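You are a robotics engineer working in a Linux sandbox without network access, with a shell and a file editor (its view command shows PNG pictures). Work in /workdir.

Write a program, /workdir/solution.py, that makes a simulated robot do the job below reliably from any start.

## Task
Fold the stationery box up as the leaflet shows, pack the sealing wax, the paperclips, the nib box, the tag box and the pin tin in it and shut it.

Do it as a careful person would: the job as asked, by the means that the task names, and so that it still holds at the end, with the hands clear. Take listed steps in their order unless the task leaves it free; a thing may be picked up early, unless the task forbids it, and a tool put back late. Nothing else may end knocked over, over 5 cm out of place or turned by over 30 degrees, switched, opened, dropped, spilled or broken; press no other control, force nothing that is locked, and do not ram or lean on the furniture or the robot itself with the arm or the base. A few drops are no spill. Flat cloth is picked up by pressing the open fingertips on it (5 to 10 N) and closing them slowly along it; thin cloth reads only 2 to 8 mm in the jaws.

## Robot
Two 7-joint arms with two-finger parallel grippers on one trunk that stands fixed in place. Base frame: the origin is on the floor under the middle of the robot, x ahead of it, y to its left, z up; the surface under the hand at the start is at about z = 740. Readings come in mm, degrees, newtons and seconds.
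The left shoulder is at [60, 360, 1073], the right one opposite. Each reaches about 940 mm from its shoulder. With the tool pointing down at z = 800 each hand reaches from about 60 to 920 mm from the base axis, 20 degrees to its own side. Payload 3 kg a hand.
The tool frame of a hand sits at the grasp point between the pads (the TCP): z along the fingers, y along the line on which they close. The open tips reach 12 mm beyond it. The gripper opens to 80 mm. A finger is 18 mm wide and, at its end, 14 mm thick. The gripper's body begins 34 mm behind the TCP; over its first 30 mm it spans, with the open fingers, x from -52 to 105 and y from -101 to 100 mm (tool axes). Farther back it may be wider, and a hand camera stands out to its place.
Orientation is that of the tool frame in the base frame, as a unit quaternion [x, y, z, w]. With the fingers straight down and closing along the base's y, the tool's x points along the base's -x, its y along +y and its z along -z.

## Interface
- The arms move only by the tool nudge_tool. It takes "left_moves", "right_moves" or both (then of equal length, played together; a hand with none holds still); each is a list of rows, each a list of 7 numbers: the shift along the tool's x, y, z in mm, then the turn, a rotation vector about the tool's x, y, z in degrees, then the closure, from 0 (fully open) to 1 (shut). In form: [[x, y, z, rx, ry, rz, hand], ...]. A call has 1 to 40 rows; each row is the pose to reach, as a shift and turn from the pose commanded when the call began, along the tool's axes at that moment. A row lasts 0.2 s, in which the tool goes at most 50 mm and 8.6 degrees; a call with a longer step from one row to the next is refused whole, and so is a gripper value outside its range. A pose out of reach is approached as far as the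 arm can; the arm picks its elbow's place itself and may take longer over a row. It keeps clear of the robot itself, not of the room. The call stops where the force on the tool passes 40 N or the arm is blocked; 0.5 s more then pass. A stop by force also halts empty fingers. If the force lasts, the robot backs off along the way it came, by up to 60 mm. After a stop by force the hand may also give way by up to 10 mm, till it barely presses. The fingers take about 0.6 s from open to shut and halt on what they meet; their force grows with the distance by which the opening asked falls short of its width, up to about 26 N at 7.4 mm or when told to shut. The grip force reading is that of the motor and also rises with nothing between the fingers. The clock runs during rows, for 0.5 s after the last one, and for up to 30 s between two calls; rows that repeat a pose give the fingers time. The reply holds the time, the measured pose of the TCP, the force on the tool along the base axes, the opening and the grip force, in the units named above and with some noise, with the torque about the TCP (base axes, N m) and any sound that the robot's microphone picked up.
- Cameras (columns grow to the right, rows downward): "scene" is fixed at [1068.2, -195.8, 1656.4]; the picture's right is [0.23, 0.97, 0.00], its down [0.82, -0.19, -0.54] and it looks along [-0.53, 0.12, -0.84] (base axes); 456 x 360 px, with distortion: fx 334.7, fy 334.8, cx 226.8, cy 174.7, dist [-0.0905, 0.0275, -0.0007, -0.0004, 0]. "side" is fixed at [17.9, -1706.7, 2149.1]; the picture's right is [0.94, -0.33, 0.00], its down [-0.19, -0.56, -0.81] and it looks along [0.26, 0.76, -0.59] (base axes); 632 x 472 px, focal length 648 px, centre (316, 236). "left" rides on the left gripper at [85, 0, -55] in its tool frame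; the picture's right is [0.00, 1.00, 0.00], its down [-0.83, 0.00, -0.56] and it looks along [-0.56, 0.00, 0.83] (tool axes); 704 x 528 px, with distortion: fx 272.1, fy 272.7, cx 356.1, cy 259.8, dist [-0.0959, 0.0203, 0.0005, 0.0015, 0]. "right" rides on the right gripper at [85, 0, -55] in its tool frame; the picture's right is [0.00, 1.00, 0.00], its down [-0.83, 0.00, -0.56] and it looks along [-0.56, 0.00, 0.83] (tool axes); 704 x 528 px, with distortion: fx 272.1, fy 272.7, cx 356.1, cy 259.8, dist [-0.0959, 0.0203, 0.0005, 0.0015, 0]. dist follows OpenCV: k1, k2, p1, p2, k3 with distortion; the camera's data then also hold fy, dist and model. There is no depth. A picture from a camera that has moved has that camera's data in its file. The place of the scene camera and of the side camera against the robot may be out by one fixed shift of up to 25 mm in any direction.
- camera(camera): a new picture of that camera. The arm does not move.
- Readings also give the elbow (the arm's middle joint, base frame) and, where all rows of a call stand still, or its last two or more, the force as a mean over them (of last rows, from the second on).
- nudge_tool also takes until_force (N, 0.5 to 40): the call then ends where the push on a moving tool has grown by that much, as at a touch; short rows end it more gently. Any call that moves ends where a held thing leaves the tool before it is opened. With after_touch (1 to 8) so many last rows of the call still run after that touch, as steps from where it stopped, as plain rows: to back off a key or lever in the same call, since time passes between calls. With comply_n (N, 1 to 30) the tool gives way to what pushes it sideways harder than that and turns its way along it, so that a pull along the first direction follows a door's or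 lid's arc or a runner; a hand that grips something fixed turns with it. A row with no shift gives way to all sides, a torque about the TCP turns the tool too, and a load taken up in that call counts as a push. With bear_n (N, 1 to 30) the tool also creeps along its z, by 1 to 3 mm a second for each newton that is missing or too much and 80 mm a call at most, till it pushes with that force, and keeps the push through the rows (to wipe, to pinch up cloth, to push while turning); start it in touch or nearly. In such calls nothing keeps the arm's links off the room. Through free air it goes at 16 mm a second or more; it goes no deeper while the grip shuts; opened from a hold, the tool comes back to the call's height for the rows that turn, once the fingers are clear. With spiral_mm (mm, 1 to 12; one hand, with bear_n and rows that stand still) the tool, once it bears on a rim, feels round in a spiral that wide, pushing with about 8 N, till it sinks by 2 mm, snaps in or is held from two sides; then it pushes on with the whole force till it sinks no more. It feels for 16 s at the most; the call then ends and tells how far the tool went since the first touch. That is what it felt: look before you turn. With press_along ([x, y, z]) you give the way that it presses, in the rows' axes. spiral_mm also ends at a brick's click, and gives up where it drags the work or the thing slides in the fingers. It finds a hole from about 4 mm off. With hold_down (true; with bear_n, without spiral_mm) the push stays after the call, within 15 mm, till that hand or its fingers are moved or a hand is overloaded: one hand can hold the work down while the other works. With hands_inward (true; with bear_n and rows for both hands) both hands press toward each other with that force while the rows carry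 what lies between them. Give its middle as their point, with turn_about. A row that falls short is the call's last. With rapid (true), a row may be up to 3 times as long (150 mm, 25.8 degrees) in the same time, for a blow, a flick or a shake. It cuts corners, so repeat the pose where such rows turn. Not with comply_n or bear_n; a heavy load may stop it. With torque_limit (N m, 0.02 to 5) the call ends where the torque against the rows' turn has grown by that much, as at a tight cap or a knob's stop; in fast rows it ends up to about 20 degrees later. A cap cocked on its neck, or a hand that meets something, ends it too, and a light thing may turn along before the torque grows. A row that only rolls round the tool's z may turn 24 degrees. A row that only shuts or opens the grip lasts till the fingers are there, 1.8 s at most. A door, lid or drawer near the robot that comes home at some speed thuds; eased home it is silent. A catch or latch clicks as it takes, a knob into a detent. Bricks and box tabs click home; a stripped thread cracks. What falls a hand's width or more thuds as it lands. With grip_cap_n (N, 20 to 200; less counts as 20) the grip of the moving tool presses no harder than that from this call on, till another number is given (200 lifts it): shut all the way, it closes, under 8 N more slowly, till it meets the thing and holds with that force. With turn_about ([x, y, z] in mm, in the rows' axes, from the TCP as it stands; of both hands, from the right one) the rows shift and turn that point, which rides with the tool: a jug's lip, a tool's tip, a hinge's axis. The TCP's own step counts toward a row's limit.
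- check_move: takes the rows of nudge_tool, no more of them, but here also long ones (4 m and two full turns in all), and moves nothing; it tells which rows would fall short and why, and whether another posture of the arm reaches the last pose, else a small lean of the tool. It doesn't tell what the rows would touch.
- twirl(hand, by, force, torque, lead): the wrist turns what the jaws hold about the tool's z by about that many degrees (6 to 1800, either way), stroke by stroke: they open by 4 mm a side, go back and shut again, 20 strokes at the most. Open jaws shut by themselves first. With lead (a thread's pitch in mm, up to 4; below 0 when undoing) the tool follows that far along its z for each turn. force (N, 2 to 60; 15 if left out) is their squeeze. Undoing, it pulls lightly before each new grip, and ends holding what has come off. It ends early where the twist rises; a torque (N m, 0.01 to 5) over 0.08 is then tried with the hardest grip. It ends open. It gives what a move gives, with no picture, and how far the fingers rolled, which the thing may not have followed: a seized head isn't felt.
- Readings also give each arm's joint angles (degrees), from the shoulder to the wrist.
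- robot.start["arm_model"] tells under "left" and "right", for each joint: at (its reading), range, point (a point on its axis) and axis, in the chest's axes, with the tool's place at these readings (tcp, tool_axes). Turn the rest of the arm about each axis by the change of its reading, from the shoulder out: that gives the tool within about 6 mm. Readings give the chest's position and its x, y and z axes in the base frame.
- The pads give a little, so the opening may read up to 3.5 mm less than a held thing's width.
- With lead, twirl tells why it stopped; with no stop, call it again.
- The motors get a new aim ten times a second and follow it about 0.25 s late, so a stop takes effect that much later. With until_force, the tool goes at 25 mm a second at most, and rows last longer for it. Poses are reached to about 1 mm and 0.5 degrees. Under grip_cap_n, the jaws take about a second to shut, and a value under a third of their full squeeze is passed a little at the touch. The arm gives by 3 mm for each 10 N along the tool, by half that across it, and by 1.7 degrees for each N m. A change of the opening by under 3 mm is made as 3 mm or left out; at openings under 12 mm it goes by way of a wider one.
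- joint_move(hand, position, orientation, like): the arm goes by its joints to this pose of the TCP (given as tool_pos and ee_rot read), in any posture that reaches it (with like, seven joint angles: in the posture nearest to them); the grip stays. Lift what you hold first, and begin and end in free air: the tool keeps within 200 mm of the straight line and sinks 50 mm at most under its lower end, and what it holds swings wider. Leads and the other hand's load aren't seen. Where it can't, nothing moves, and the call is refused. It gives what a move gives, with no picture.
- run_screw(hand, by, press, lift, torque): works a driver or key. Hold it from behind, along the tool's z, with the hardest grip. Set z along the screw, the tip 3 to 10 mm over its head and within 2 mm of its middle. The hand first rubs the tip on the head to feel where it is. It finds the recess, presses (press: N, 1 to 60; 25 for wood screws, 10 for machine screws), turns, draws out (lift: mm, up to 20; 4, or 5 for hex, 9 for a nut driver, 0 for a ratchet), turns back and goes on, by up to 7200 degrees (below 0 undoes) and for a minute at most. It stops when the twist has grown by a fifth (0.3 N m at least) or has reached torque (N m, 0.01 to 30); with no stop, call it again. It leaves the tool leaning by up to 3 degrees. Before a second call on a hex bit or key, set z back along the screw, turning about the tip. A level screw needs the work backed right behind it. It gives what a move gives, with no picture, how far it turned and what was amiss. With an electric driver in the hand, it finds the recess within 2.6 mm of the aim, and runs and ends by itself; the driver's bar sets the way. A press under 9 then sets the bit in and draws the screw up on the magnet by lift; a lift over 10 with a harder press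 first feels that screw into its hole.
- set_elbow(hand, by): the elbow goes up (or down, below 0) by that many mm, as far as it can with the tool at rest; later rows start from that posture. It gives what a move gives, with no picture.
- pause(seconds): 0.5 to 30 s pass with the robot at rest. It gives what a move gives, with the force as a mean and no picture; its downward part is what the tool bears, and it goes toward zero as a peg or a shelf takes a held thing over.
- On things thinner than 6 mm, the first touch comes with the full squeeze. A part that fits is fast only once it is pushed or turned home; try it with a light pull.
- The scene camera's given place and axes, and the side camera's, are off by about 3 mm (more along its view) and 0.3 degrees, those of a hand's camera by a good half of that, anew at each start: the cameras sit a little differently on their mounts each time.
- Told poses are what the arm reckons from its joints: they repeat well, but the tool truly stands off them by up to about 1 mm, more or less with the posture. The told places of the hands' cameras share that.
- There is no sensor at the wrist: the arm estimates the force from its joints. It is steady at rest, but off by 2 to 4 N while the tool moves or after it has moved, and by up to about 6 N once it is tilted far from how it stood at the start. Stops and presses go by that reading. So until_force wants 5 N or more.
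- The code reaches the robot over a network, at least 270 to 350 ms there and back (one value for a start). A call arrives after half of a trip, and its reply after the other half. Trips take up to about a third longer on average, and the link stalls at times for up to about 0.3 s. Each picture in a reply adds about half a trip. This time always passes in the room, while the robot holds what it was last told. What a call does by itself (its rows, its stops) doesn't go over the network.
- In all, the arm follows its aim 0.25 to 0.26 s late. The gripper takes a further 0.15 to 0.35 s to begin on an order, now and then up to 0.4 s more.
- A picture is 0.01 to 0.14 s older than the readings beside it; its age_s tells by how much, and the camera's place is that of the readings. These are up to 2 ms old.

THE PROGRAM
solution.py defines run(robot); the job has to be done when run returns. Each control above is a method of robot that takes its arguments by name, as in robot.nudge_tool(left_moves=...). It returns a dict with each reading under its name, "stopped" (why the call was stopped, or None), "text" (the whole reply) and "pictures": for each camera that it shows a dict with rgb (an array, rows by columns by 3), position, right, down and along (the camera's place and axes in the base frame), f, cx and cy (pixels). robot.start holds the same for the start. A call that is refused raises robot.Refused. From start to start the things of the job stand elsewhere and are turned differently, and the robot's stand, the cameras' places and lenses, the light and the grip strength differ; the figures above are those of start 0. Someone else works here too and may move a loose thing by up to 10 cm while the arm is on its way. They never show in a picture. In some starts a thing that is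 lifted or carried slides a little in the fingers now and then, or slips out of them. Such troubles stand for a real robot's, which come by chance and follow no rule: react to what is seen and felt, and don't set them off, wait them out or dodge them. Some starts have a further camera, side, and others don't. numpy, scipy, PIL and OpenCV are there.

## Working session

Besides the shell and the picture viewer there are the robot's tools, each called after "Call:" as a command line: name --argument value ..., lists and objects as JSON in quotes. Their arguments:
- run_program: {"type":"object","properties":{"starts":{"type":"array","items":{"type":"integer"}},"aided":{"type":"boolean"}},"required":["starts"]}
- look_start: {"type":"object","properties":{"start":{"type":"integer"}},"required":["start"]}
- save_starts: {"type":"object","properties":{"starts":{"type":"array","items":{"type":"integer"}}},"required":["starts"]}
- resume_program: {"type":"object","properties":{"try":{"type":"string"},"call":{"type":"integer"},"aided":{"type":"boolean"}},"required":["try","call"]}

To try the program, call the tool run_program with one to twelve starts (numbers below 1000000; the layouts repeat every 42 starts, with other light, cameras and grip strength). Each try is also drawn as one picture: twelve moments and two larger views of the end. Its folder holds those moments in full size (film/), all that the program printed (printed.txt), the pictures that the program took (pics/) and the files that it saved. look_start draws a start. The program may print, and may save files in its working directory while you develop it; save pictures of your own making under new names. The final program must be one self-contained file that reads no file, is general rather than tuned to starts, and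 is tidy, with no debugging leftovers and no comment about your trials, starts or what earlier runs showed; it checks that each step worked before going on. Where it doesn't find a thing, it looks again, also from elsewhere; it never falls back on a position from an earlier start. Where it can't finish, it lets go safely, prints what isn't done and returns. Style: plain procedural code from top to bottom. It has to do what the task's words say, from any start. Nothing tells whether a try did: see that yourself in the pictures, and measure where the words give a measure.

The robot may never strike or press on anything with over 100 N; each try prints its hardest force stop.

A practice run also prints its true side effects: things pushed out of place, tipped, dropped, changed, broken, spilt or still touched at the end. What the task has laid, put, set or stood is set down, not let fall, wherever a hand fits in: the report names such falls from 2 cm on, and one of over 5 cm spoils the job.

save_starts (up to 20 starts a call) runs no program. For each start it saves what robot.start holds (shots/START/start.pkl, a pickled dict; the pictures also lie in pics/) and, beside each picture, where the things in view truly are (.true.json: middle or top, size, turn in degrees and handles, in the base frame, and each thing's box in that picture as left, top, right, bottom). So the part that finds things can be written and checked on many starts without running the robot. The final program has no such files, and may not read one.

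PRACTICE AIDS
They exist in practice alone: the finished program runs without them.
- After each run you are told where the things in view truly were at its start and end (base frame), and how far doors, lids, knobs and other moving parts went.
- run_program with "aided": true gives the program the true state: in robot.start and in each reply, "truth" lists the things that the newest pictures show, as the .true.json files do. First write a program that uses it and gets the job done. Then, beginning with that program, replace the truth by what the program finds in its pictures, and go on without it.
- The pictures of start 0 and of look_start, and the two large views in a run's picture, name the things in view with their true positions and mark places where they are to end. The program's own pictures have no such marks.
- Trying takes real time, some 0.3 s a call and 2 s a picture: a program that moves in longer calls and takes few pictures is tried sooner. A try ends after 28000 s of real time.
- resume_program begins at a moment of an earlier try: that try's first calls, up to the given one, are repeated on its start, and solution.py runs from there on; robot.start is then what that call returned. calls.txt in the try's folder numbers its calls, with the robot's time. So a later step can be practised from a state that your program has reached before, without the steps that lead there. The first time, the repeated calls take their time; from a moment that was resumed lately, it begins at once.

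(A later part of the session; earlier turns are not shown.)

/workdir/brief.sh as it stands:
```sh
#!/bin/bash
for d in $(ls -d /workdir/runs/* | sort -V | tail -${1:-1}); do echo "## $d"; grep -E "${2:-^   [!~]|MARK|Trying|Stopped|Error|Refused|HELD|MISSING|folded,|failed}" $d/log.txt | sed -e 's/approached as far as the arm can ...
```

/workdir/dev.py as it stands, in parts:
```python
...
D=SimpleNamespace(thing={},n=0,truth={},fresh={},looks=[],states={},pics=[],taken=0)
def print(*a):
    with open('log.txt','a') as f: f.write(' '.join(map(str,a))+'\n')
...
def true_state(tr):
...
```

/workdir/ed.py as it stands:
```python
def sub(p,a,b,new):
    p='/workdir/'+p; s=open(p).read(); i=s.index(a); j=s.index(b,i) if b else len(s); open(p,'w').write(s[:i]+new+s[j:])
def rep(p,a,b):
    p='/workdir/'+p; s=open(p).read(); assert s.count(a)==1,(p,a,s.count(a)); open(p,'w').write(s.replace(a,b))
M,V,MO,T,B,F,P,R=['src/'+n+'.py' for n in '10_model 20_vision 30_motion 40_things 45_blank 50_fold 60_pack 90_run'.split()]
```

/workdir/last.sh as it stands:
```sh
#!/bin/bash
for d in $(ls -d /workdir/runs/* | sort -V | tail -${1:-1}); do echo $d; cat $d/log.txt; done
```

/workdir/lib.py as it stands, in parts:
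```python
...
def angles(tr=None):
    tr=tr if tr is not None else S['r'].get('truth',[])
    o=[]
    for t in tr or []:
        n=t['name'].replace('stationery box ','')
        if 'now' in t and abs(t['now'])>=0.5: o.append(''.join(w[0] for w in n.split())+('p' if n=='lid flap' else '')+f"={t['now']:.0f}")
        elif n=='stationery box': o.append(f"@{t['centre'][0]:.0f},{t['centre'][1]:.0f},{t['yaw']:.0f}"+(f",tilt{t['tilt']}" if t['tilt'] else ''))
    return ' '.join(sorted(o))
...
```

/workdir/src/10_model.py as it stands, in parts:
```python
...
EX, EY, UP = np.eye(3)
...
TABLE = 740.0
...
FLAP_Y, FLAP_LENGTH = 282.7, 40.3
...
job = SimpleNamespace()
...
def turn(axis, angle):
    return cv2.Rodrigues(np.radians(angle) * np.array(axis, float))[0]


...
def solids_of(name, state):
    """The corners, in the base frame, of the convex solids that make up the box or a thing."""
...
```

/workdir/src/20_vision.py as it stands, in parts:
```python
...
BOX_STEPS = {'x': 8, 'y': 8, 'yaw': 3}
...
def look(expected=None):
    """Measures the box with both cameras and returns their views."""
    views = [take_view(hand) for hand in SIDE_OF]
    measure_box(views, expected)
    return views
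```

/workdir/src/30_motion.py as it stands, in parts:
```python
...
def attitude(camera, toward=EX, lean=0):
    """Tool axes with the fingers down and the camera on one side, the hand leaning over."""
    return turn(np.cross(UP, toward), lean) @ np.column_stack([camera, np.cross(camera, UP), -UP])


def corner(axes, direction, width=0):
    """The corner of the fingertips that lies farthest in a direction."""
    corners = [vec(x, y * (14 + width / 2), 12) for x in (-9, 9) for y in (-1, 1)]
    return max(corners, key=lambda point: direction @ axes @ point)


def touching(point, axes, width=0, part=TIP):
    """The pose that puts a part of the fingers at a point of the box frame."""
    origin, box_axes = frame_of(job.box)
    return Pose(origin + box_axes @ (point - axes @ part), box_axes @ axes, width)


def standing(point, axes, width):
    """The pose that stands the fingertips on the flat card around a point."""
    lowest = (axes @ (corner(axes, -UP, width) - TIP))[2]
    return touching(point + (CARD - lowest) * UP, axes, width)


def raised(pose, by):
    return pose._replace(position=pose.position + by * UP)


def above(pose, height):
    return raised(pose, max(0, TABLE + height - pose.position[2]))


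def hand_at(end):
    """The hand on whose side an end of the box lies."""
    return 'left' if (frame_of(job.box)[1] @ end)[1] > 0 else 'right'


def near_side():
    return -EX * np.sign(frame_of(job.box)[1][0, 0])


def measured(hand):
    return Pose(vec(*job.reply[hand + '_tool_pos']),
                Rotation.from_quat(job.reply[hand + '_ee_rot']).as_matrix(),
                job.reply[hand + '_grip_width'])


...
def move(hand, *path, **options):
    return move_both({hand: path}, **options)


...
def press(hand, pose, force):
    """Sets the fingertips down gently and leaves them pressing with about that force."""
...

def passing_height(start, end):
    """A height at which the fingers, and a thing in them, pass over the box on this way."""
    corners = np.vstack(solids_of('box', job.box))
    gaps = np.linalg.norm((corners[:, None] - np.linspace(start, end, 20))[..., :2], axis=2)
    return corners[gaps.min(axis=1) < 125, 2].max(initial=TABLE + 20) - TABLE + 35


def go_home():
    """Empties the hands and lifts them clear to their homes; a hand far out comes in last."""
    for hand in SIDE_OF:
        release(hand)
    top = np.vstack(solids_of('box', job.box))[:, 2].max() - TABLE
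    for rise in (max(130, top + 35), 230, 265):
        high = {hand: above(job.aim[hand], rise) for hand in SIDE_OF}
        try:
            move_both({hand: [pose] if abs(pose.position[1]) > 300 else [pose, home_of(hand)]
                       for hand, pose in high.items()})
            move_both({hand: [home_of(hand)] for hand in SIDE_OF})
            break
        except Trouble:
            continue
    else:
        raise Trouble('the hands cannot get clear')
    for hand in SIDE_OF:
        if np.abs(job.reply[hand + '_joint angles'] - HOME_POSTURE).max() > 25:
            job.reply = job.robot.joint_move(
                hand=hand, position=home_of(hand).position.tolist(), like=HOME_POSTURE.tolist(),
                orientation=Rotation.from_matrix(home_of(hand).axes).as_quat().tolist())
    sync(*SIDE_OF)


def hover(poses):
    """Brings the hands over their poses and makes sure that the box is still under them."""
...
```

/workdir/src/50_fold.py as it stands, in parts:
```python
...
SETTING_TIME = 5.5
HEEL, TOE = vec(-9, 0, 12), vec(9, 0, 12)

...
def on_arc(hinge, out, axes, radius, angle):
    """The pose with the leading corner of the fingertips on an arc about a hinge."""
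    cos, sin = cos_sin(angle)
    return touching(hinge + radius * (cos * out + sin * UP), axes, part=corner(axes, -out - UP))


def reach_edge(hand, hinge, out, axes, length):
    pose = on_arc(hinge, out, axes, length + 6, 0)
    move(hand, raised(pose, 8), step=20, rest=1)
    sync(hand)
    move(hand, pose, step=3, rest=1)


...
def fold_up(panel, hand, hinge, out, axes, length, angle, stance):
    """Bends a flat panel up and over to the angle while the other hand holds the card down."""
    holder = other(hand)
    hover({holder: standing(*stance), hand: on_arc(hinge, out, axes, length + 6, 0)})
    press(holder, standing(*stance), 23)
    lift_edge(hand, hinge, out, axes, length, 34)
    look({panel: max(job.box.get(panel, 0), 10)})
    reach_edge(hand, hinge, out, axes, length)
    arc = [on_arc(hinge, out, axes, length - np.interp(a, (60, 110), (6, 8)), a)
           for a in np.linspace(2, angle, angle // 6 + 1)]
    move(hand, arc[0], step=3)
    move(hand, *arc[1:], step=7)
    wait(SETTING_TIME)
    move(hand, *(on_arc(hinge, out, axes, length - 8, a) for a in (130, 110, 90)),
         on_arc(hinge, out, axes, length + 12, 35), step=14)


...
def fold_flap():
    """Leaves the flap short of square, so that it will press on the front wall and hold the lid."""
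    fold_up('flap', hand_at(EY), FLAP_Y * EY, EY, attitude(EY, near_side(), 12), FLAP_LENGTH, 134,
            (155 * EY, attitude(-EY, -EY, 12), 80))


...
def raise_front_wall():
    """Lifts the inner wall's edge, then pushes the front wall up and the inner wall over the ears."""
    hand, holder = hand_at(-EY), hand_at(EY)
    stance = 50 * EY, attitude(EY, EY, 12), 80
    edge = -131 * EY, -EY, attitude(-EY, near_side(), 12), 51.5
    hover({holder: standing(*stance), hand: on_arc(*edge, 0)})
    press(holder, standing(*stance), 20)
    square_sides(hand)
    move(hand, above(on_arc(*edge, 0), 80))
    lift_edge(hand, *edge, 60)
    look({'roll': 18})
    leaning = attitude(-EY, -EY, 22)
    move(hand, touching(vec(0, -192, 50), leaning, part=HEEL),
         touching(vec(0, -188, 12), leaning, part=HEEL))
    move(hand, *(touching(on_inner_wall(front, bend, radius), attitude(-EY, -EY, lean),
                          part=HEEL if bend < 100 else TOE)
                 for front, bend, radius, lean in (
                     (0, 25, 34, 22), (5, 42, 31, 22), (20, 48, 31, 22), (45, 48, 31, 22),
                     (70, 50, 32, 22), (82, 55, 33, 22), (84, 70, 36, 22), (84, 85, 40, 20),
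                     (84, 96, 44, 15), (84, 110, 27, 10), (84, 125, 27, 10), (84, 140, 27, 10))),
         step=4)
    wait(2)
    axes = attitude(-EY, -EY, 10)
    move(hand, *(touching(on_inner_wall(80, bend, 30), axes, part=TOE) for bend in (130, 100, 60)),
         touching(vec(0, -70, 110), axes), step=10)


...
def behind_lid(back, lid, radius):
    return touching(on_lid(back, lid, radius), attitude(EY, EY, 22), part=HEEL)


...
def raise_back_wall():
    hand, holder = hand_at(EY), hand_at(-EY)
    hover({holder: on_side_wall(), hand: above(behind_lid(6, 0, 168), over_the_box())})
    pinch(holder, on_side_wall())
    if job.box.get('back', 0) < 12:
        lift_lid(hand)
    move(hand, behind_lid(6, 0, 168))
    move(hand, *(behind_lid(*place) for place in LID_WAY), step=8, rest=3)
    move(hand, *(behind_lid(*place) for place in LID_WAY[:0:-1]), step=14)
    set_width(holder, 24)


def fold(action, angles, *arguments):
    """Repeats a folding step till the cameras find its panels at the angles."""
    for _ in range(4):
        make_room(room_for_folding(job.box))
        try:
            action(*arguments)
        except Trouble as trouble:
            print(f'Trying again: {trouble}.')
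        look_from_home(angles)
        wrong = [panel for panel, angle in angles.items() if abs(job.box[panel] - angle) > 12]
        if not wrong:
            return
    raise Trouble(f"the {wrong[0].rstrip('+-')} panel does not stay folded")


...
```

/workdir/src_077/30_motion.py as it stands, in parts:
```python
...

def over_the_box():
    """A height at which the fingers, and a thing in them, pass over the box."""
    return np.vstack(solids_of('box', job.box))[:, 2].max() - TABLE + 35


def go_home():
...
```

```bash
cd /workdir && python3 - <<'E'
from ed import *
rep(F,"above(behind_lid(6, 0, 168), over_the_box())})","above(behind_lid(6, 0, 168), over_the_box())})")
rep(MO,"def passing_height(",'''def over_the_box():
    return np.vstack(solids_of('box', job.box))[:, 2].max() - TABLE + 35


def passing_height(''')
rep(MO,"""    top = np.vstack(solids_of('box', job.box))[:, 2].max() - TABLE
    for rise in (max(130, top + 35), 230, 265):""","""    for rise in (max(130, over_the_box()), 230, 265):""")
E
cat > m_edge.py <<'E'
def tr():
    st=true_state(D.truth); job.box.update({k:st[k] for k in BOX_STEPS}); return st
def main():
    hand, holder = hand_at(-EY), hand_at(EY)
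    stance = 50 * EY, attitude(EY, EY, 12), 80
    hinge,out,length=-131*EY,-EY,51.5
    def ax(lean,yaw): return turn(np.cross(near_side(),-out),yaw)@attitude(-EY, near_side(), lean)
    hover({holder: standing(*stance), hand: on_arc(hinge,out,ax(12,0),length, 0)})
    press(holder, standing(*stance), 24)
    for lean,yaw in ((12,0),(15,0),(18,0),(15,5),(15,10),(12,10),(15,20),(8,20)):
        axes=ax(lean,yaw); move(hand,raised(on_arc(hinge,out,axes,length+6,0),30)); look()
        for dz in (0,.8,1.6,2.4):
            h=hinge+dz*UP
            try:
                reach_edge(hand,h,out,axes,length)
                move(hand, on_arc(h - 7 * out, out, axes, length, 0), step=3, rest=1)
                p=measured(hand); z=(p.position+p.axes@corner(p.axes,-UP))[2]-TABLE; f=job.reply[hand+'_force']
                move(hand, *(on_arc(h - 7 * out, out, axes, length, a) for a in (4,8,12)), step=6, rest=1)
                st=true_state(D.truth); print('RES',lean,yaw,dz,f'z={z:.1f}',f,f"bend={st['roll']+st['inner']+st['front']:.1f}",job.reply[hand+'_force'])
                move(hand, on_arc(h, out, axes, length + 8, 12), step=10)
            except Trouble as e:
                print('RES',lean,yaw,dz,e); move(hand,raised(job.aim[hand],20)); move(holder,raised(job.aim[holder],20)); look(); press(holder, standing(*stance), 24); continue
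            if st['roll']+st['inner']<5 and dz>0: break
    go_home()
E
./build.py main=m_edge.py from=082_start2:194; grep -n "" runs/082_start2/calls.txt | sed -n 192,198p | cut -c1-100
```

```text
192:192 432.6 s nudge_tool
193:193 432.9 s camera
194:194 433.5 s camera
195:195 439.4 s nudge_tool
196:196 439.8 s camera
197:197 440.4 s camera
198:198 443.1 s nudge_tool
```

Call:
resume_program --try "082_start2" --call 194 --aided true

```text
start 2: the program ran to its end; ended at 743 s after 194 calls; force stops 0; side effects: none; picture: runs/083_start2/film.png
truly, at the start (base frame, mm): stationery box middle [592.0, 225.0, 741.0], turned 150.0 degrees; sealing wax middle [477.0, -208.0, 749.0], turned -53.0 degrees; stationery box inside top [592.0, 223.0, 743.0], turned 150.0 degrees; paperclips middle [641.0, -162.0, 750.0], turned 13.0 degrees; nib box middle [470.0, 564.0, 749.0], turned 7.0 degrees; tag box middle [613.0, 489.0, 749.0], turned -143.0 degrees; pin tin middle [534.0, -334.0, 750.0], turned -13.0 degrees; stationery box right front ear middle [542.0, 378.0, 741.0], turned to -0.0 degrees (shut 90.0, open 0.0); stationery box inner wall middle [672.0, 363.0, 741.0], turned to 0.0 degrees (shut 90.0, open 0.0); stationery box right side middle [488.0, 285.0, 741.0], turned to 0.0 degrees (shut 90.0, open 0.0); stationery box wall top middle [659.0, 340.0, 741.0], turned to -0.0 degrees (shut 90.0, open 0.0); stationery box front wall middle [645.0, 317.0, 741.0], turned to -0.0 degrees (shut 90.0, open 0.0); stationery box lid flap middle [441.0, -37.0, 741.0], turned to 0.0 degrees (shut 90.0, open 0.0); stationery box lid middle [489.0, 46.0, 741.0], turned to 0.0 degrees (shut 90.0, open 0.0); stationery box right lid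 wing middle [392.0, 99.0, 741.0], turned to 0.0 degrees (shut 90.0, open 0.0); stationery box right back ear middle [435.0, 194.0, 741.0], turned to 0.0 degrees (shut 90.0, open 0.0)
truly, at the end (base frame, mm): stationery box middle [566.0, 70.0, 742.0], turned 178.0 degrees; sealing wax middle [440.0, -380.0, 749.0], turned -50.0 degrees; stationery box inside top [566.0, 68.0, 743.0], turned 178.0 degrees; paperclips middle [710.0, -271.0, 750.0], turned 13.0 degrees; nib box middle [470.0, 564.0, 749.0], turned 7.0 degrees; tag box middle [613.0, 489.0, 749.0], turned -143.0 degrees; pin tin middle [534.0, -334.0, 750.0], turned -13.0 degrees; stationery box right front ear middle [497.0, 152.0, 770.0], turned to 86.7 degrees (shut 90.0, open 0.0); stationery box lid flap middle [555.0, -233.0, 742.0], turned to 0.0 degrees (shut 90.0, open 0.0); stationery box inner wall middle [571.0, 230.0, 743.0], turned to 0.8 degrees (shut 90.0, open 0.0); stationery box wall top middle [571.0, 203.0, 742.0], turned to 0.7 degrees (shut 90.0, open 0.0); stationery box left front ear middle [640.0, 147.0, 770.0], turned to 85.7 degrees (shut 90.0, open 0.0); stationery box front wall middle [570.0, 175.0, 742.0], turned to 0.4 degrees (shut 90.0, open 0.0); stationery box lid middle [559.0, -137.0, 741.0], turned to 0.0 degrees (shut 90.0, open 0.0); stationery box right lid wing middle [448.0, -136.0, 742.0], turned to 0.0 degrees (shut 90.0, open 0.0); stationery box right side middle [465.0, 73.0, 765.0], turned to 79.5 degrees (shut 90.0, open 0.0)
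truly, parts that move: stationery box right front ear turns from 90 (shut) to 0 (open) degrees: -0 at the start, -32.2 to 148.1 on the way, 86.7 at the end; stationery box inner wall turns from 90 (shut) to 0 (open) degrees: 0 at the start, 0 to 6.9 on the way, 0.8 at the end; stationery box right side turns from 90 (shut) to 0 (open) degrees: 0 at the start, 0 to 149.2 on the way, 79.5 at the end; stationery box wall top turns from 90 (shut) to 0 (open) degrees: -0 at the start, -0.1 to 7.1 on the way, 0.7 at the end; stationery box front wall turns from 90 (shut) to 0 (open) degrees: -0 at the start, -0 to 3.6 on the way, 0.4 at the end; stationery box lid flap turns from 90 (shut) to 0 (open) degrees: 0 at the start, 0 to 0 on the way, 0 at the end; stationery box lid turns from 90 (shut) to 0 (open) degrees: 0 at the start, 0 to 0 on the way, 0 at the end; stationery box right lid wing turns from 90 (shut) to 0 (open) degrees: 0 at the start, 0 to 0 on the way, 0 at the end
```

```bash
cd /workdir; ./brief.sh 1 '^   [!~]|^RES|Trying|Stopped|Error|MISSING'
```

```text
## /workdir/runs/083_start2
RES 12 0 0 z=0.1 [1.6, 12.8, 1.4] bend=9.2 [2.5, 11.4, -2.0]
RES 12 0 0.8 z=0.3 [2.2, 12.5, -1.9] bend=12.1 [1.7, 13.0, -2.1]
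RES 12 0 1.6 z=0.5 [1.4, 11.5, -1.0] bend=12.1 [1.2, 11.5, -1.8]
RES 12 0 2.4 z=2.2 [1.2, 12.6, 0.2] bend=11.8 [1.9, 10.2, 0.1]
RES 15 0 0 z=0.3 [4.0, 15.7, 0.6] bend=13.5 [2.6, 14.0, 0.3]
RES 15 0 0.8 z=0.5 [1.9, 14.9, -1.1] bend=13.2 [4.7, 13.7, -1.8]
RES 15 0 1.6 z=0.7 [1.9, 16.9, -1.7] bend=14.7 [0.8, 13.2, -1.9]
RES 15 0 2.4 z=1.7 [2.0, 16.1, -2.9] bend=13.8 [1.3, 13.8, -1.9]
RES 18 0 0 z=0.4 [2.5, 16.6, 1.9] bend=14.4 [2.1, 16.2, 0.8]
RES 18 0 0.8 z=0.6 [1.8, 16.5, 0.3] bend=12.5 [2.4, 14.2, -0.4]
RES 18 0 1.6 z=0.6 [2.5, 15.7, -0.1] bend=11.7 [1.0, 14.2, -0.6]
RES 18 0 2.4 z=1.9 [2.5, 16.7, 0.0] bend=14.7 [3.1, 13.9, 0.5]
RES 15 5 0 z=0.2 [1.1, 18.3, 3.4] bend=12.7 [2.0, 17.1, -0.1]
RES 15 5 0.8 z=0.3 [0.9, 18.5, 0.0] bend=12.9 [0.4, 16.9, 0.0]
RES 15 5 1.6 z=0.3 [0.1, 17.1, -1.4] bend=14.3 [-1.3, 14.8, -0.9]
RES 15 5 2.4 z=1.5 [1.0, 18.1, -0.6] bend=12.4 [-1.1, 15.5, -0.3]
RES 15 10 0 z=0.5 [3.1, 18.3, 0.2] bend=13.0 [1.3, 16.3, -0.7]
RES 15 10 0.8 z=0.6 [1.1, 16.1, 0.3] bend=11.4 [0.2, 14.9, -1.9]
RES 15 10 1.6 z=0.7 [1.6, 14.3, -0.4] bend=12.0 [1.5, 13.9, 0.3]
RES 15 10 2.4 z=1.9 [4.2, 17.3, -0.5] bend=2.2 [1.8, -0.8, -0.9]
RES 12 10 0 z=0.5 [0.4, 15.2, 3.7] bend=11.3 [3.2, 14.1, -1.0]
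RES 12 10 0.8 z=0.5 [1.0, 14.2, -0.7] bend=10.9 [1.4, 12.3, -1.7]
RES 12 10 1.6 z=1.3 [1.0, 16.1, -0.9] bend=12.0 [2.5, 13.2, 0.1]
RES 12 10 2.4 z=2.1 [0.7, 14.2, -0.5] bend=2.3 [0.0, -1.1, -1.1]
RES 15 20 0 z=0.2 [0.0, 16.0, 4.0] bend=11.7 [2.4, 11.9, -0.6]
RES 15 20 0.8 z=0.4 [1.7, 17.1, -1.8] bend=12.0 [2.4, 12.9, -1.5]
RES 15 20 1.6 z=0.4 [2.1, 15.7, -1.4] bend=11.9 [1.8, 11.8, -1.0]
RES 15 20 2.4 z=1.7 [0.7, 15.1, -0.2] bend=2.1 [-1.2, -1.7, -1.4]
RES 8 20 0 z=0.5 [0.2, 15.7, 2.0] bend=10.8 [2.0, 12.5, -1.6]
RES 8 20 0.8 z=0.3 [-0.4, 14.7, 1.1] bend=11.4 [1.1, 13.3, 0.3]
RES 8 20 1.6 z=0.6 [1.4, 15.9, -1.0] bend=10.8 [2.5, 12.7, 0.0]
RES 8 20 2.4 z=1.9 [0.7, 14.1, -1.0] bend=12.0 [0.8, 12.1, -1.7]
```

```bash
cd /workdir && grep -c "def over_the_box" src/30_motion.py && python3 - <<'E'
from ed import *
rep(F,"""    return touching(hinge + radius * (cos * out + sin * UP), axes, part=corner(axes, -out - UP))""",
"""    point = hinge + radius * (cos * out + sin * UP) + job.edge_height * max(cos, 0) * UP
    return touching(point, axes, part=corner(axes, -out - UP))""")
rep(F,"HEEL, TOE =","EDGE_HEIGHTS = 1, 1.8, 0.2, 1.4, 0.6\nHEEL, TOE =")
rep(F,'''    """Repeats a folding step till the cameras find its panels at the angles."""
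    for _ in range(4):
''','''    """Repeats a folding step till the cameras find its panels at the angles.

    Each time the fingertip meets the card's edge at another height.
    """
    for height in EDGE_HEIGHTS:
        job.edge_height = height
''')
rep(F,"attitude(-EY, near_side(), 12), 51.5","attitude(-EY, near_side(), 16), 52.5")
rep(F,"attitude(EY, near_side(), 12), FLAP_LENGTH","attitude(EY, near_side(), 15), FLAP_LENGTH")
rep(F,"press(holder, standing(*stance), 20)","press(holder, standing(*stance), 23)")
E
cat > m_front.py <<'E'
def main():
    fold(raise_front_wall, {'front': 51, 'roll': 55, 'inner': 17})
E
./build.py main=m_front.py from=082_start2:194
```

```text
1
```

Call:
resume_program --try "082_start2" --call 194 --aided true

```text
start 2: the program ran to its end; ended at 509 s after 29 calls; force stops 0; side effects: none; picture: runs/084_start2/film.png
truly, at the start (base frame, mm): stationery box middle [592.0, 225.0, 741.0], turned 150.0 degrees; sealing wax middle [477.0, -208.0, 749.0], turned -53.0 degrees; stationery box inside top [592.0, 223.0, 743.0], turned 150.0 degrees; paperclips middle [641.0, -162.0, 750.0], turned 13.0 degrees; nib box middle [470.0, 564.0, 749.0], turned 7.0 degrees; tag box middle [613.0, 489.0, 749.0], turned -143.0 degrees; pin tin middle [534.0, -334.0, 750.0], turned -13.0 degrees; stationery box right front ear middle [542.0, 378.0, 741.0], turned to -0.0 degrees (shut 90.0, open 0.0); stationery box inner wall middle [672.0, 363.0, 741.0], turned to 0.0 degrees (shut 90.0, open 0.0); stationery box right side middle [488.0, 285.0, 741.0], turned to 0.0 degrees (shut 90.0, open 0.0); stationery box wall top middle [659.0, 340.0, 741.0], turned to -0.0 degrees (shut 90.0, open 0.0); stationery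 box front wall middle [645.0, 317.0, 741.0], turned to -0.0 degrees (shut 90.0, open 0.0); stationery box lid flap middle [441.0, -37.0, 741.0], turned to 0.0 degrees (shut 90.0, open 0.0); stationery box lid middle [489.0, 46.0, 741.0], turned to 0.0 degrees (shut 90.0, open 0.0); stationery box right lid wing middle [392.0, 99.0, 741.0], turned to 0.0 degrees (shut 90.0, open 0.0); stationery box right back ear middle [435.0, 194.0, 741.0], turned to 0.0 degrees (shut 90.0, open 0.0)
truly, at the end (base frame, mm): stationery box middle [564.0, 71.0, 742.0], turned 179.0 degrees; sealing wax middle [440.0, -380.0, 749.0], turned -50.0 degrees; stationery box inside top [564.0, 69.0, 743.0], turned 179.0 degrees; paperclips middle [710.0, -271.0, 750.0], turned 13.0 degrees; nib box middle [470.0, 564.0, 749.0], turned 7.0 degrees; tag box middle [613.0, 489.0, 749.0], turned -143.0 degrees; pin tin middle [534.0, -334.0, 750.0], turned -13.0 degrees; stationery box inner wall middle [567.0, 169.0, 806.0], turned to 14.6 degrees (shut 90.0, open 0.0); stationery box wall top middle [567.0, 182.0, 782.0], turned to 55.1 degrees (shut 90.0, open 0.0); stationery box front wall middle [567.0, 168.0, 760.0], turned to 50.9 degrees (shut 90.0, open 0.0); stationery box right front ear middle [498.0, 153.0, 767.0], turned to 86.9 degrees (shut 90.0, open 0.0); stationery box lid flap middle [557.0, -231.0, 742.0], turned to 0.0 degrees (shut 90.0, open 0.0); stationery box left front ear middle [634.0, 150.0, 766.0], turned to 85.8 degrees (shut 90.0, open 0.0); stationery box lid middle [559.0, -135.0, 742.0], turned to -0.0 degrees (shut 90.0, open 0.0); stationery box right side middle [467.0, 73.0, 766.0], turned to 88.0 degrees (shut 90.0, open 0.0); stationery box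 right lid wing middle [449.0, -136.0, 742.0], turned to 0.0 degrees (shut 90.0, open 0.0)
truly, parts that move: stationery box right front ear turns from 90 (shut) to 0 (open) degrees: -0 at the start, -0 to 89.9 on the way, 86.9 at the end; stationery box inner wall turns from 90 (shut) to 0 (open) degrees: 0 at the start, 0 to 32 on the way, 14.6 at the end; stationery box right side turns from 90 (shut) to 0 (open) degrees: 0 at the start, 0 to 88.1 on the way, 88 at the end; stationery box wall top turns from 90 (shut) to 0 (open) degrees: -0 at the start, -0.1 to 98.4 on the way, 55.1 at the end; stationery box front wall turns from 90 (shut) to 0 (open) degrees: -0 at the start, -0 to 90.4 on the way, 50.9 at the end; stationery box lid flap turns from 90 (shut) to 0 (open) degrees: 0 at the start, 0 to 0 on the way, 0 at the end; stationery box lid turns from 90 (shut) to 0 (open) degrees: 0 at the start, 0 to 0 on the way, -0 at the end; stationery box right lid wing turns from 90 (shut) to 0 (open) degrees: 0 at the start, 0 to 0 on the way, 0 at the end
```

```bash
cd /workdir; ./last.sh 1 | cut -c1-170 | tail -24
```

```text
  199 443s raise_front_wall>press |r [0.6 49.1 8.7] F[-2  0 -1] w80 | 
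  200 446s raise_front_wall>press |r [0.0 49.5 5.2] F[ 5  2 20] w80 | 
  201 449s raise_front_wall>square_sides |l [-131.5 -60.7 36.8] F[ 0  1 -2] | 
  202 452s raise_front_wall>square_sides |l [-112.1 -61.7 36.9] F[ 0  0 -3] | side-=90
  203 454s raise_front_wall>square_sides |l [-130.8 -61.8 83.7] F[-1  1 -2] | side-=88
  204 458s raise_front_wall>square_sides |l [132.4 -61.9 36.7] F[-1  3  0] | 
  205 461s raise_front_wall>square_sides |l [112.8 -61.9 37.3] F[-1  1 -3] | side+=87
  206 463s raise_front_wall>square_sides |l [132.2 -62.0 84.5] F[-1  1 -2] | 
  207 466s fold>raise_front_wall |l [-13.0 -192.4 68.5] F[ 0  2 -3] | 563.8 73.0 178.7
  208 468s lift_edge>reach_edge |l [-12.8 -198.4 13.2] F[-1  1 -2] | 
  209 470s lift_edge>reach_edge |l [-14.2 -197.7 5.1] F[-1  1 -1] | 
  210 472s raise_front_wall>lift_edge |l [-14.7 -189.9 4.7] F[ -3 -12  -2] | 564.2 70.6 178.5
  211 476s raise_front_wall>lift_edge |l [-14.9 -163.8 50.6] F[-3 -5  2] | roll=45 inner=15
  212 477s raise_front_wall>lift_edge |l [-13.6 -171.2 59.7] F[ 0  1 -2] | roll=18 inner=1
LOOK 214 565.3 70.7 -181.2 roll=20 ERR 1.1 0.3 0.2 roll=2 0.7s
  215 482s fold>raise_front_wall |l [-0.4 -195.5 8.4] F[ 1  2 -1] | 
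  216 491s fold>raise_front_wall |l [-0.5 -79.0 76.3] F[ 1 -2  0] | fe-=89 fe+=89 front=83 roll=33 inner=8
  217 496s fold>raise_front_wall |l [-1.2 -47.3 36.8] F[0 5 5] | side-=90 front=90 roll=98 inner=30
  218 498s raise_front_wall>wait |l [-1.1 -47.7 36.3] F[0 5 5] |r [0.4 49.8 5.4] F[-2  2 18] w80 | inner=32
  219 501s fold>raise_front_wall |l [-0.1 -69.2 109.2] F[-2  1 -2] | side-=88 fe+=87 front=51 roll=55 inner=15
  220 506s look_from_home>go_home |l [28.2 -156.8 252.2] F[-2  3 -3] w80 |r [18.4 302.0 252.1] F[-3 -1 -2] w80 | fe-=86
  221 508s look_from_home>go_home |l [28.2 -156.8 252.2] F[-2  3 -3] w80 |r [18.4 301.9 252.0] F[-3 -1 -2] w80 | 
LOOK 223 563.6 71.2 -181.4 front=50 roll=54 inner=17 ERR -0.7 -0.0 -0.3 front=-1 roll=-1 inner=2 1.0s
MARK 223 508s fold [ 1 15  1] [24 -9 -1]
```

```bash
cd /workdir && ./build.py
```

```text
(no output)
```

Call:
run_program --starts '[7,6,8,9]' --aided true

```text
start 7: the program ran to its end; ended at 1246 s after 568 calls; force stops 0; side effects: none; picture: runs/085_start7/film.png
truly, at the start (base frame, mm): stationery box middle [711.0, 138.0, 741.0], turned -6.0 degrees; sealing wax middle [811.0, -219.0, 749.0], turned -163.0 degrees; stationery box inside top [711.0, 139.0, 743.0], turned -6.0 degrees; paperclips middle [651.0, -172.0, 750.0], turned -55.0 degrees; nib box middle [541.0, 619.0, 749.0], turned -79.0 degrees; tag box middle [550.0, 499.0, 749.0], turned 140.0 degrees; pin tin middle [819.0, -110.0, 750.0], turned -7.0 degrees; stationery box left back ear middle [602.0, 255.0, 741.0], turned to 0.0 degrees (shut 90.0, open 0.0); stationery box left lid wing middle [623.0, 357.0, 741.0], turned to 0.0 degrees (shut 90.0, open 0.0); stationery box left side middle [591.0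, 150.0, 741.0], turned to 0.0 degrees (shut 90.0, open 0.0); stationery box lid middle [732.0, 343.0, 741.0], turned to 0.0 degrees (shut 90.0, open 0.0); stationery box back wall middle [722.0, 243.0, 741.0], turned to -0.0 degrees (shut 90.0, open 0.0); stationery box lid flap middle [743.0, 438.0, 741.0], turned to 0.0 degrees (shut 90.0, open 0.0); stationery box left front ear middle [580.0, 43.0, 741.0], turned to -0.0 degrees (shut 90.0, open 0.0)
truly, at the end (base frame, mm): stationery box middle [640.0, -72.0, 741.0], turned 2.0 degrees; sealing wax middle [602.0, -72.0, 752.0], turned -179.0 degrees; stationery box inside top [640.0, -70.0, 743.0], turned 2.0 degrees; paperclips middle [605.0, -27.0, 753.0], turned 2.0 degrees; nib box middle [605.0, -115.0, 752.0], turned -178.0 degrees; tag box middle [686.0, -96.0, 752.0], turned 91.0 degrees; pin tin middle [681.0, -28.0, 753.0], turned 45.0 degrees; stationery box wall top middle [642.0, -150.0, 790.0], turned to 80.1 degrees (shut 90.0, open 0.0); stationery box left front ear middle [575.0, -152.0, 765.0], turned to 89.6 degrees (shut 90.0, open 0.0); stationery box lid flap middle [642.0, -142.0, 770.0], turned to 87.0 degrees (shut 90.0, open 0.0); stationery box front wall middle [642.0, -153.0, 766.0], turned to 89.5 degrees (shut 90.0, open 0.0); stationery box inner wall middle [642.0, -146.0, 767.0], turned to 99.0 degrees (shut 90.0, open 0.0); stationery box left lid wing middle [548.0, -70.0, 771.0], turned to 90.0 degrees (shut 90.0, open 0.0); stationery box left side middle [543.0, -74.0, 766.0], turned to 90.1 degrees (shut 90.0, open 0.0); stationery box lid middle [640.0, -64.0, 789.0], turned to 92.6 degrees (shut 90.0, open 0.0); stationery box right front ear middle [709.0, -148.0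, 766.0], turned to 89.6 degrees (shut 90.0, open 0.0)
truly, parts that move: stationery box left back ear turns from 90 (shut) to 0 (open) degrees: 0 at the start, -36.1 to 148.8 on the way, 87.4 at the end; stationery box left lid wing turns from 90 (shut) to 0 (open) degrees: 0 at the start, 0 to 160.2 on the way, 90 at the end; stationery box left side turns from 90 (shut) to 0 (open) degrees: 0 at the start, 0 to 148.5 on the way, 90.1 at the end; stationery box lid turns from 90 (shut) to 0 (open) degrees: 0 at the start, -0.3 to 92.6 on the way, 92.6 at the end; stationery box back wall turns from 90 (shut) to 0 (open) degrees: -0 at the start, -0.1 to 90.5 on the way, 87.4 at the end; stationery box lid flap turns from 90 (shut) to 0 (open) degrees: 0 at the start, 0 to 133.9 on the way, 87 at the end; stationery box left front ear turns from 90 (shut) to 0 (open) degrees: -0 at the start, -30.5 to 149.7 on the way, 89.6 at the end; stationery box inner wall turns from 90 (shut) to 0 (open) degrees: 0 at the start, -0.3 to 109.5 on the way, 99 at the end

start 6: the program ran to its end; ended at 902 s after 412 calls; force stops 4, the hardest at 54 N; side effects: none; picture: runs/085_start6/film.png
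truly, at the start (base frame, mm): stationery box middle [654.0, 146.0, 741.0], turned -159.0 degrees; sealing wax middle [588.0, -294.0, 749.0], turned -66.0 degrees; stationery box inside top [655.0, 144.0, 743.0], turned -159.0 degrees; paperclips middle [820.0, -366.0, 750.0], turned -163.0 degrees; nib box middle [656.0, 498.0, 749.0], turned -22.0 degrees; tag box middle [718.0, 400.0, 749.0], turned 35.0 degrees; pin tin middle [682.0, -270.0, 750.0], turned 119.0 degrees; stationery box inner wall middle [596.0, 295.0, 741.0], turned to 0.0 degrees (shut 90.0, open 0.0); stationery box wall top middle [606.0, 270.0, 741.0], turned to -0.0 degrees (shut 90.0, open 0.0); stationery box front wall middle [616.0, 244.0, 741.0], turned to -0.0 degrees (shut 90.0, open 0.0); stationery box left front ear middle [728.0, 289.0, 741.0], turned to -0.0 degrees (shut 90.0, open 0.0); stationery box right front ear middle [503.0, 202.0, 741.0], turned to -0.0 degrees (shut 90.0, open 0.0); stationery box right lid wing middle [626.0, -89.0, 741.0], turned to 0.0 degrees (shut 90.0, open 0.0); stationery box left side middle [766.0, 189.0, 741.0], turned to 0.0 degrees (shut 90.0, open 0.0); stationery box right side middle [541.0, 102.0, 741.0], turned to 0.0 degrees (shut 90.0, open 0.0); stationery box lid flap middle [763.0, -136.0, 741.0], turned to 0.0 degrees (shut 90.0, open 0.0)
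truly, at the end (base frame, mm): stationery box middle [641.0, -62.0, 742.0], turned -179.0 degrees; sealing wax middle [590.0, -459.0, 749.0], turned -65.0 degrees; stationery box inside top [641.0, -64.0, 743.0], turned -179.0 degrees; paperclips middle [820.0, -366.0, 750.0], turned -163.0 degrees; nib box middle [656.0, 498.0, 749.0], turned -22.0 degrees; tag box middle [718.0, 400.0, 749.0], turned 35.0 degrees; pin tin middle [715.0, -429.0, 750.0], turned 119.0 degrees; stationery box right back ear middle [572.0, -143.0, 766.0], turned to 87.4 degrees (shut 90.0, open 0.0); stationery box right lid wing middle [533.0, -273.0, 742.0], turned to 0.1 degrees (shut 90.0, open 0.0); stationery box lid middle [644.0, -269.0, 741.0], turned to 0.0 degrees (shut 90.0, open 0.0); stationery box back wall middle [642.0, -168.0, 742.0], turned to -0.0 degrees (shut 90.0, open 0.0); stationery box right side middle [544.0, -64.0, 766.0], turned to 87.9 degrees (shut 90.0, open 0.0); stationery box inner wall middle [640.0, 39.0, 795.0], turned to 38.2 degrees (shut 90.0, open 0.0); stationery box wall top middle [639.0, 56.0, 775.0], turned to 57.0 degrees (shut 90.0, open 0.0); stationery box left back ear middle [713.0, -142.0, 767.0], turned to 84.2 degrees (shut 90.0, open 0.0); stationery box lid flap middle [645.0, -365.0, 742.0], turned to 0.0 degrees (shut 90.0, open 0.0)
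truly, parts that move: stationery box inner wall turns from 90 (shut) to 0 (open) degrees: 0 at the start, 0 to 72.7 on the way, 38.2 at the end; stationery box wall top turns from 90 (shut) to 0 (open) degrees: -0 at the start, -0.1 to 97.9 on the way, 57 at the end; stationery box front wall turns from 90 (shut) to 0 (open) degrees: -0 at the start, -0 to 89 on the way, 25.5 at the end; stationery box left front ear turns from 90 (shut) to 0 (open) degrees: -0 at the start, -37.6 to 150.9 on the way, 88.3 at the end; stationery box right front ear turns from 90 (shut) to 0 (open) degrees: -0 at the start, -33.6 to 147.2 on the way, 85.6 at the end; stationery box right lid wing turns from 90 (shut) to 0 (open) degrees: 0 at the start, 0 to 0.1 on the way, 0.1 at the end; stationery box left side turns from 90 (shut) to 0 (open) degrees: 0 at the start, 0 to 149.1 on the way, 87.5 at the end; stationery box right side turns from 90 (shut) to 0 (open) degrees: 0 at the start, 0 to 149.3 on the way, 87.9 at the end

start 8: the program ran to its end; ended at 1241 s after 528 calls; force stops 3, the hardest at 49 N; side effects: none; picture: runs/085_start8/film.png
truly, at the start (base frame, mm): stationery box middle [644.0, 79.0, 741.0], turned 4.0 degrees; sealing wax middle [705.0, -262.0, 749.0], turned -74.0 degrees; stationery box inside top [644.0, 81.0, 743.0], turned 4.0 degrees; paperclips middle [606.0, -188.0, 750.0], turned -55.0 degrees; nib box middle [560.0, 553.0, 749.0], turned -146.0 degrees; tag box middle [607.0, 480.0, 749.0], turned 13.0 degrees; pin tin middle [484.0, -167.0, 750.0], turned 159.0 degrees; stationery box left lid wing middle [520.0, 281.0, 741.0], turned to 0.0 degrees (shut 90.0, open 0.0); stationery box inner wall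 middle [655.0, -80.0, 741.0], turned to 0.0 degrees (shut 90.0, open 0.0); stationery box wall top middle [653.0, -54.0, 741.0], turned to -0.0 degrees (shut 90.0, open 0.0); stationery box left back ear middle [517.0, 176.0, 741.0], turned to 0.0 degrees (shut 90.0, open 0.0); stationery box front wall middle [651.0, -26.0, 741.0], turned to -0.0 degrees (shut 90.0, open 0.0); stationery box lid middle [630.0, 285.0, 741.0], turned to 0.0 degrees (shut 90.0, open 0.0); stationery box lid flap middle [624.0, 381.0, 741.0], turned to 0.0 degrees (shut 90.0, open 0.0); stationery box right front ear middle [772.0, -20.0, 741.0], turned to -0.0 degrees (shut 90.0, open 0.0); stationery box left front ear middle [531.0, -36.0, 741.0], turned to -0.0 degrees (shut 90.0, open 0.0)
truly, at the end (base frame, mm): stationery box middle [591.0, 4.0, 741.0], turned -1.0 degrees; nib box middle [554.0, -37.0, 752.0], turned 178.0 degrees; tag box middle [636.0, -20.0, 752.0], turned -92.0 degrees; stationery box wall top middle [590.0, -74.0, 790.0], turned to 80.9 degrees (shut 90.0, open 0.0); stationery box left back ear middle [523.0, 84.0, 765.0], turned to 89.4 degrees (shut 90.0, open 0.0); stationery box back wall middle [592.0, 87.0, 766.0], turned to 87.3 degrees (shut 90.0, open 0.0); stationery box left front ear middle [522.0, -73.0, 766.0], turned to 89.6 degrees (shut 90.0, open 0.0); stationery box front wall middle [589.0, -78.0, 766.0], turned to 89.5 degrees (shut 90.0, open 0.0); stationery box lid flap middle [590.0, -66.0, 773.0], turned to 87.9 degrees (shut 90.0, open 0.0); stationery box inner wall middle [590.0, -71.0, 767.0], turned to 98.1 degrees (shut 90.0, open 0.0); stationery box right back ear middle [662.0, 82.0, 766.0], turned to 89.4 degrees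 (shut 90.0, open 0.0); stationery box right front ear middle [657.0, -75.0, 766.0], turned to 89.6 degrees (shut 90.0, open 0.0); stationery box lid middle [591.0, 11.0, 791.0], turned to 91.5 degrees (shut 90.0, open 0.0); stationery box left lid wing middle [499.0, 9.0, 773.0], turned to 89.8 degrees (shut 90.0, open 0.0); stationery box left side middle [494.0, 6.0, 766.0], turned to 90.0 degrees (shut 90.0, open 0.0); stationery box right lid wing middle [682.0, 7.0, 773.0], turned to 92.9 degrees (shut 90.0, open 0.0)
truly, parts that move: stationery box left lid wing turns from 90 (shut) to 0 (open) degrees: 0 at the start, 0 to 158.5 on the way, 89.8 at the end; stationery box inner wall turns from 90 (shut) to 0 (open) degrees: 0 at the start, -0.6 to 110.5 on the way, 98.1 at the end; stationery box wall top turns from 90 (shut) to 0 (open) degrees: -0 at the start, -0.1 to 102.2 on the way, 80.9 at the end; stationery box left back ear turns from 90 (shut) to 0 (open) degrees: 0 at the start, -36.4 to 144.6 on the way, 89.4 at the end; stationery box front wall turns from 90 (shut) to 0 (open) degrees: -0 at the start, -0 to 90.5 on the way, 89.5 at the end; stationery box lid turns from 90 (shut) to 0 (open) degrees: 0 at the start, 0 to 92 on the way, 91.5 at the end; stationery box lid flap turns from 90 (shut) to 0 (open) degrees: 0 at the start, 0 to 136 on the way, 87.9 at the end; stationery box right front ear turns from 90 (shut) to 0 (open) degrees: -0 at the start, -35.6 to 145.1 on the way, 89.6 at the end

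start 9: the program ran to its end; ended at 1139 s after 466 calls; force stops 0; side effects: none; picture: runs/085_start9/film.png
truly, at the start (base frame, mm): stationery box middle [551.0, 229.0, 741.0], turned -171.0 degrees; sealing wax middle [571.0, -232.0, 749.0], turned -125.0 degrees; stationery box inside top [551.0, 228.0, 743.0], turned -171.0 degrees; paperclips middle [680.0, -238.0, 750.0], turned 82.0 degrees; nib box middle [429.0, 444.0, 749.0], turned 149.0 degrees; tag box middle [650.0, 506.0, 749.0], turned 38.0 degrees; pin tin middle [663.0, -354.0, 750.0], turned 159.0 degrees; stationery box right lid wing middle [472.0, 6.0, 741.0], turned to 0.0 degrees (shut 90.0, open 0.0); stationery box inner wall middle [527.0, 388.0, 741.0], turned to 0.0 degrees (shut 90.0, open 0.0); stationery box wall top middle [531.0, 361.0, 741.0], turned to -0.0 degrees (shut 90.0, open 0.0); stationery box front wall middle [535.0, 334.0, 741.0], turned to -0.0 degrees (shut 90.0, open 0.0); stationery box lid flap middle [595.0, -70.0, 741.0], turned to 0.0 degrees (shut 90.0, open 0.0); stationery box lid middle [581.0, 25.0, 741.0], turned to 0.0 degrees (shut 90.0, open 0.0); stationery box right front ear middle [415.0, 318.0, 741.0], turned to -0.0 degrees (shut 90.0, open 0.0); stationery box left front ear middle [654.0, 354.0, 741.0], turned to -0.0 degrees (shut 90.0, open 0.0); stationery box right back ear middle [447.0, 107.0, 741.0], turned to 0.0 degrees (shut 90.0, open 0.0)
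truly, at the end (base frame, mm): stationery box middle [548.0, 71.0, 741.0], turned -179.0 degrees; stationery box inside top [548.0, 69.0, 743.0], turned -179.0 degrees; nib box middle [510.0, 25.0, 752.0], turned -180.0 degrees; pin tin middle [590.0, 108.0, 753.0], turned -151.0 degrees; stationery box wall top middle [547.0, 149.0, 790.0], turned to 79.9 degrees (shut 90.0, open 0.0); stationery box lid flap middle [547.0, 141.0, 771.0], turned to 87.3 degrees (shut 90.0, open 0.0); stationery box front wall middle [547.0, 153.0, 766.0], turned to 89.5 degrees (shut 90.0, open 0.0); stationery box inner wall middle [547.0, 146.0, 767.0], turned to 99.1 degrees (shut 90.0, open 0.0); stationery box right front ear middle [480.0, 149.0, 765.0], turned to 89.6 degrees (shut 90.0, open 0.0); stationery box left front ear middle [614.0, 150.0, 766.0], turned to 89.6 degrees (shut 90.0, open 0.0); stationery box lid middle [548.0, 64.0, 790.0], turned to 92.3 degrees (shut 90.0, open 0.0); stationery box right lid wing middle [456.0, 66.0, 772.0], turned to 90.0 degrees (shut 90.0, open 0.0); stationery box left lid wing middle [639.0, 68.0, 772.0], turned to 93.4 degrees (shut 90.0, open 0.0); stationery box right side middle [451.0, 70.0, 766.0], turned to 90.1 degrees (shut 90.0, open 0.0); stationery box left side middle [644.0, 72.0, 766.0], turned to 89.5 degrees (shut 90.0, open 0.0); stationery box back wall middle [548.0, -12.0, 766.0], turned to 87.3 degrees (shut 90.0, open 0.0)
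truly, parts that move: stationery box right lid wing turns from 90 (shut) to 0 (open) degrees: 0 at the start, 0 to 158.2 on the way, 90 at the end; stationery box inner wall turns from 90 (shut) to 0 (open) degrees: 0 at the start, -0.4 to 113.3 on the way, 99.1 at the end; stationery box wall top turns from 90 (shut) to 0 (open) degrees: -0 at the start, -0.1 to 98.5 on the way, 79.9 at the end; stationery box front wall turns from 90 (shut) to 0 (open) degrees: -0 at the start, -0 to 90.6 on the way, 89.5 at the end; stationery box lid flap turns from 90 (shut) to 0 (open) degrees: 0 at the start, 0 to 135.6 on the way, 87.3 at the end; stationery box lid turns from 90 (shut) to 0 (open) degrees: 0 at the start, 0 to 92.3 on the way, 92.3 at the end; stationery box right front ear turns from 90 (shut) to 0 (open) degrees: -0 at the start, -33.8 to 145.2 on the way, 89.6 at the end; stationery box left front ear turns from 90 (shut) to 0 (open) degrees: -0 at the start, -41.5 to 147.6 on the way, 89.6 at the end
```

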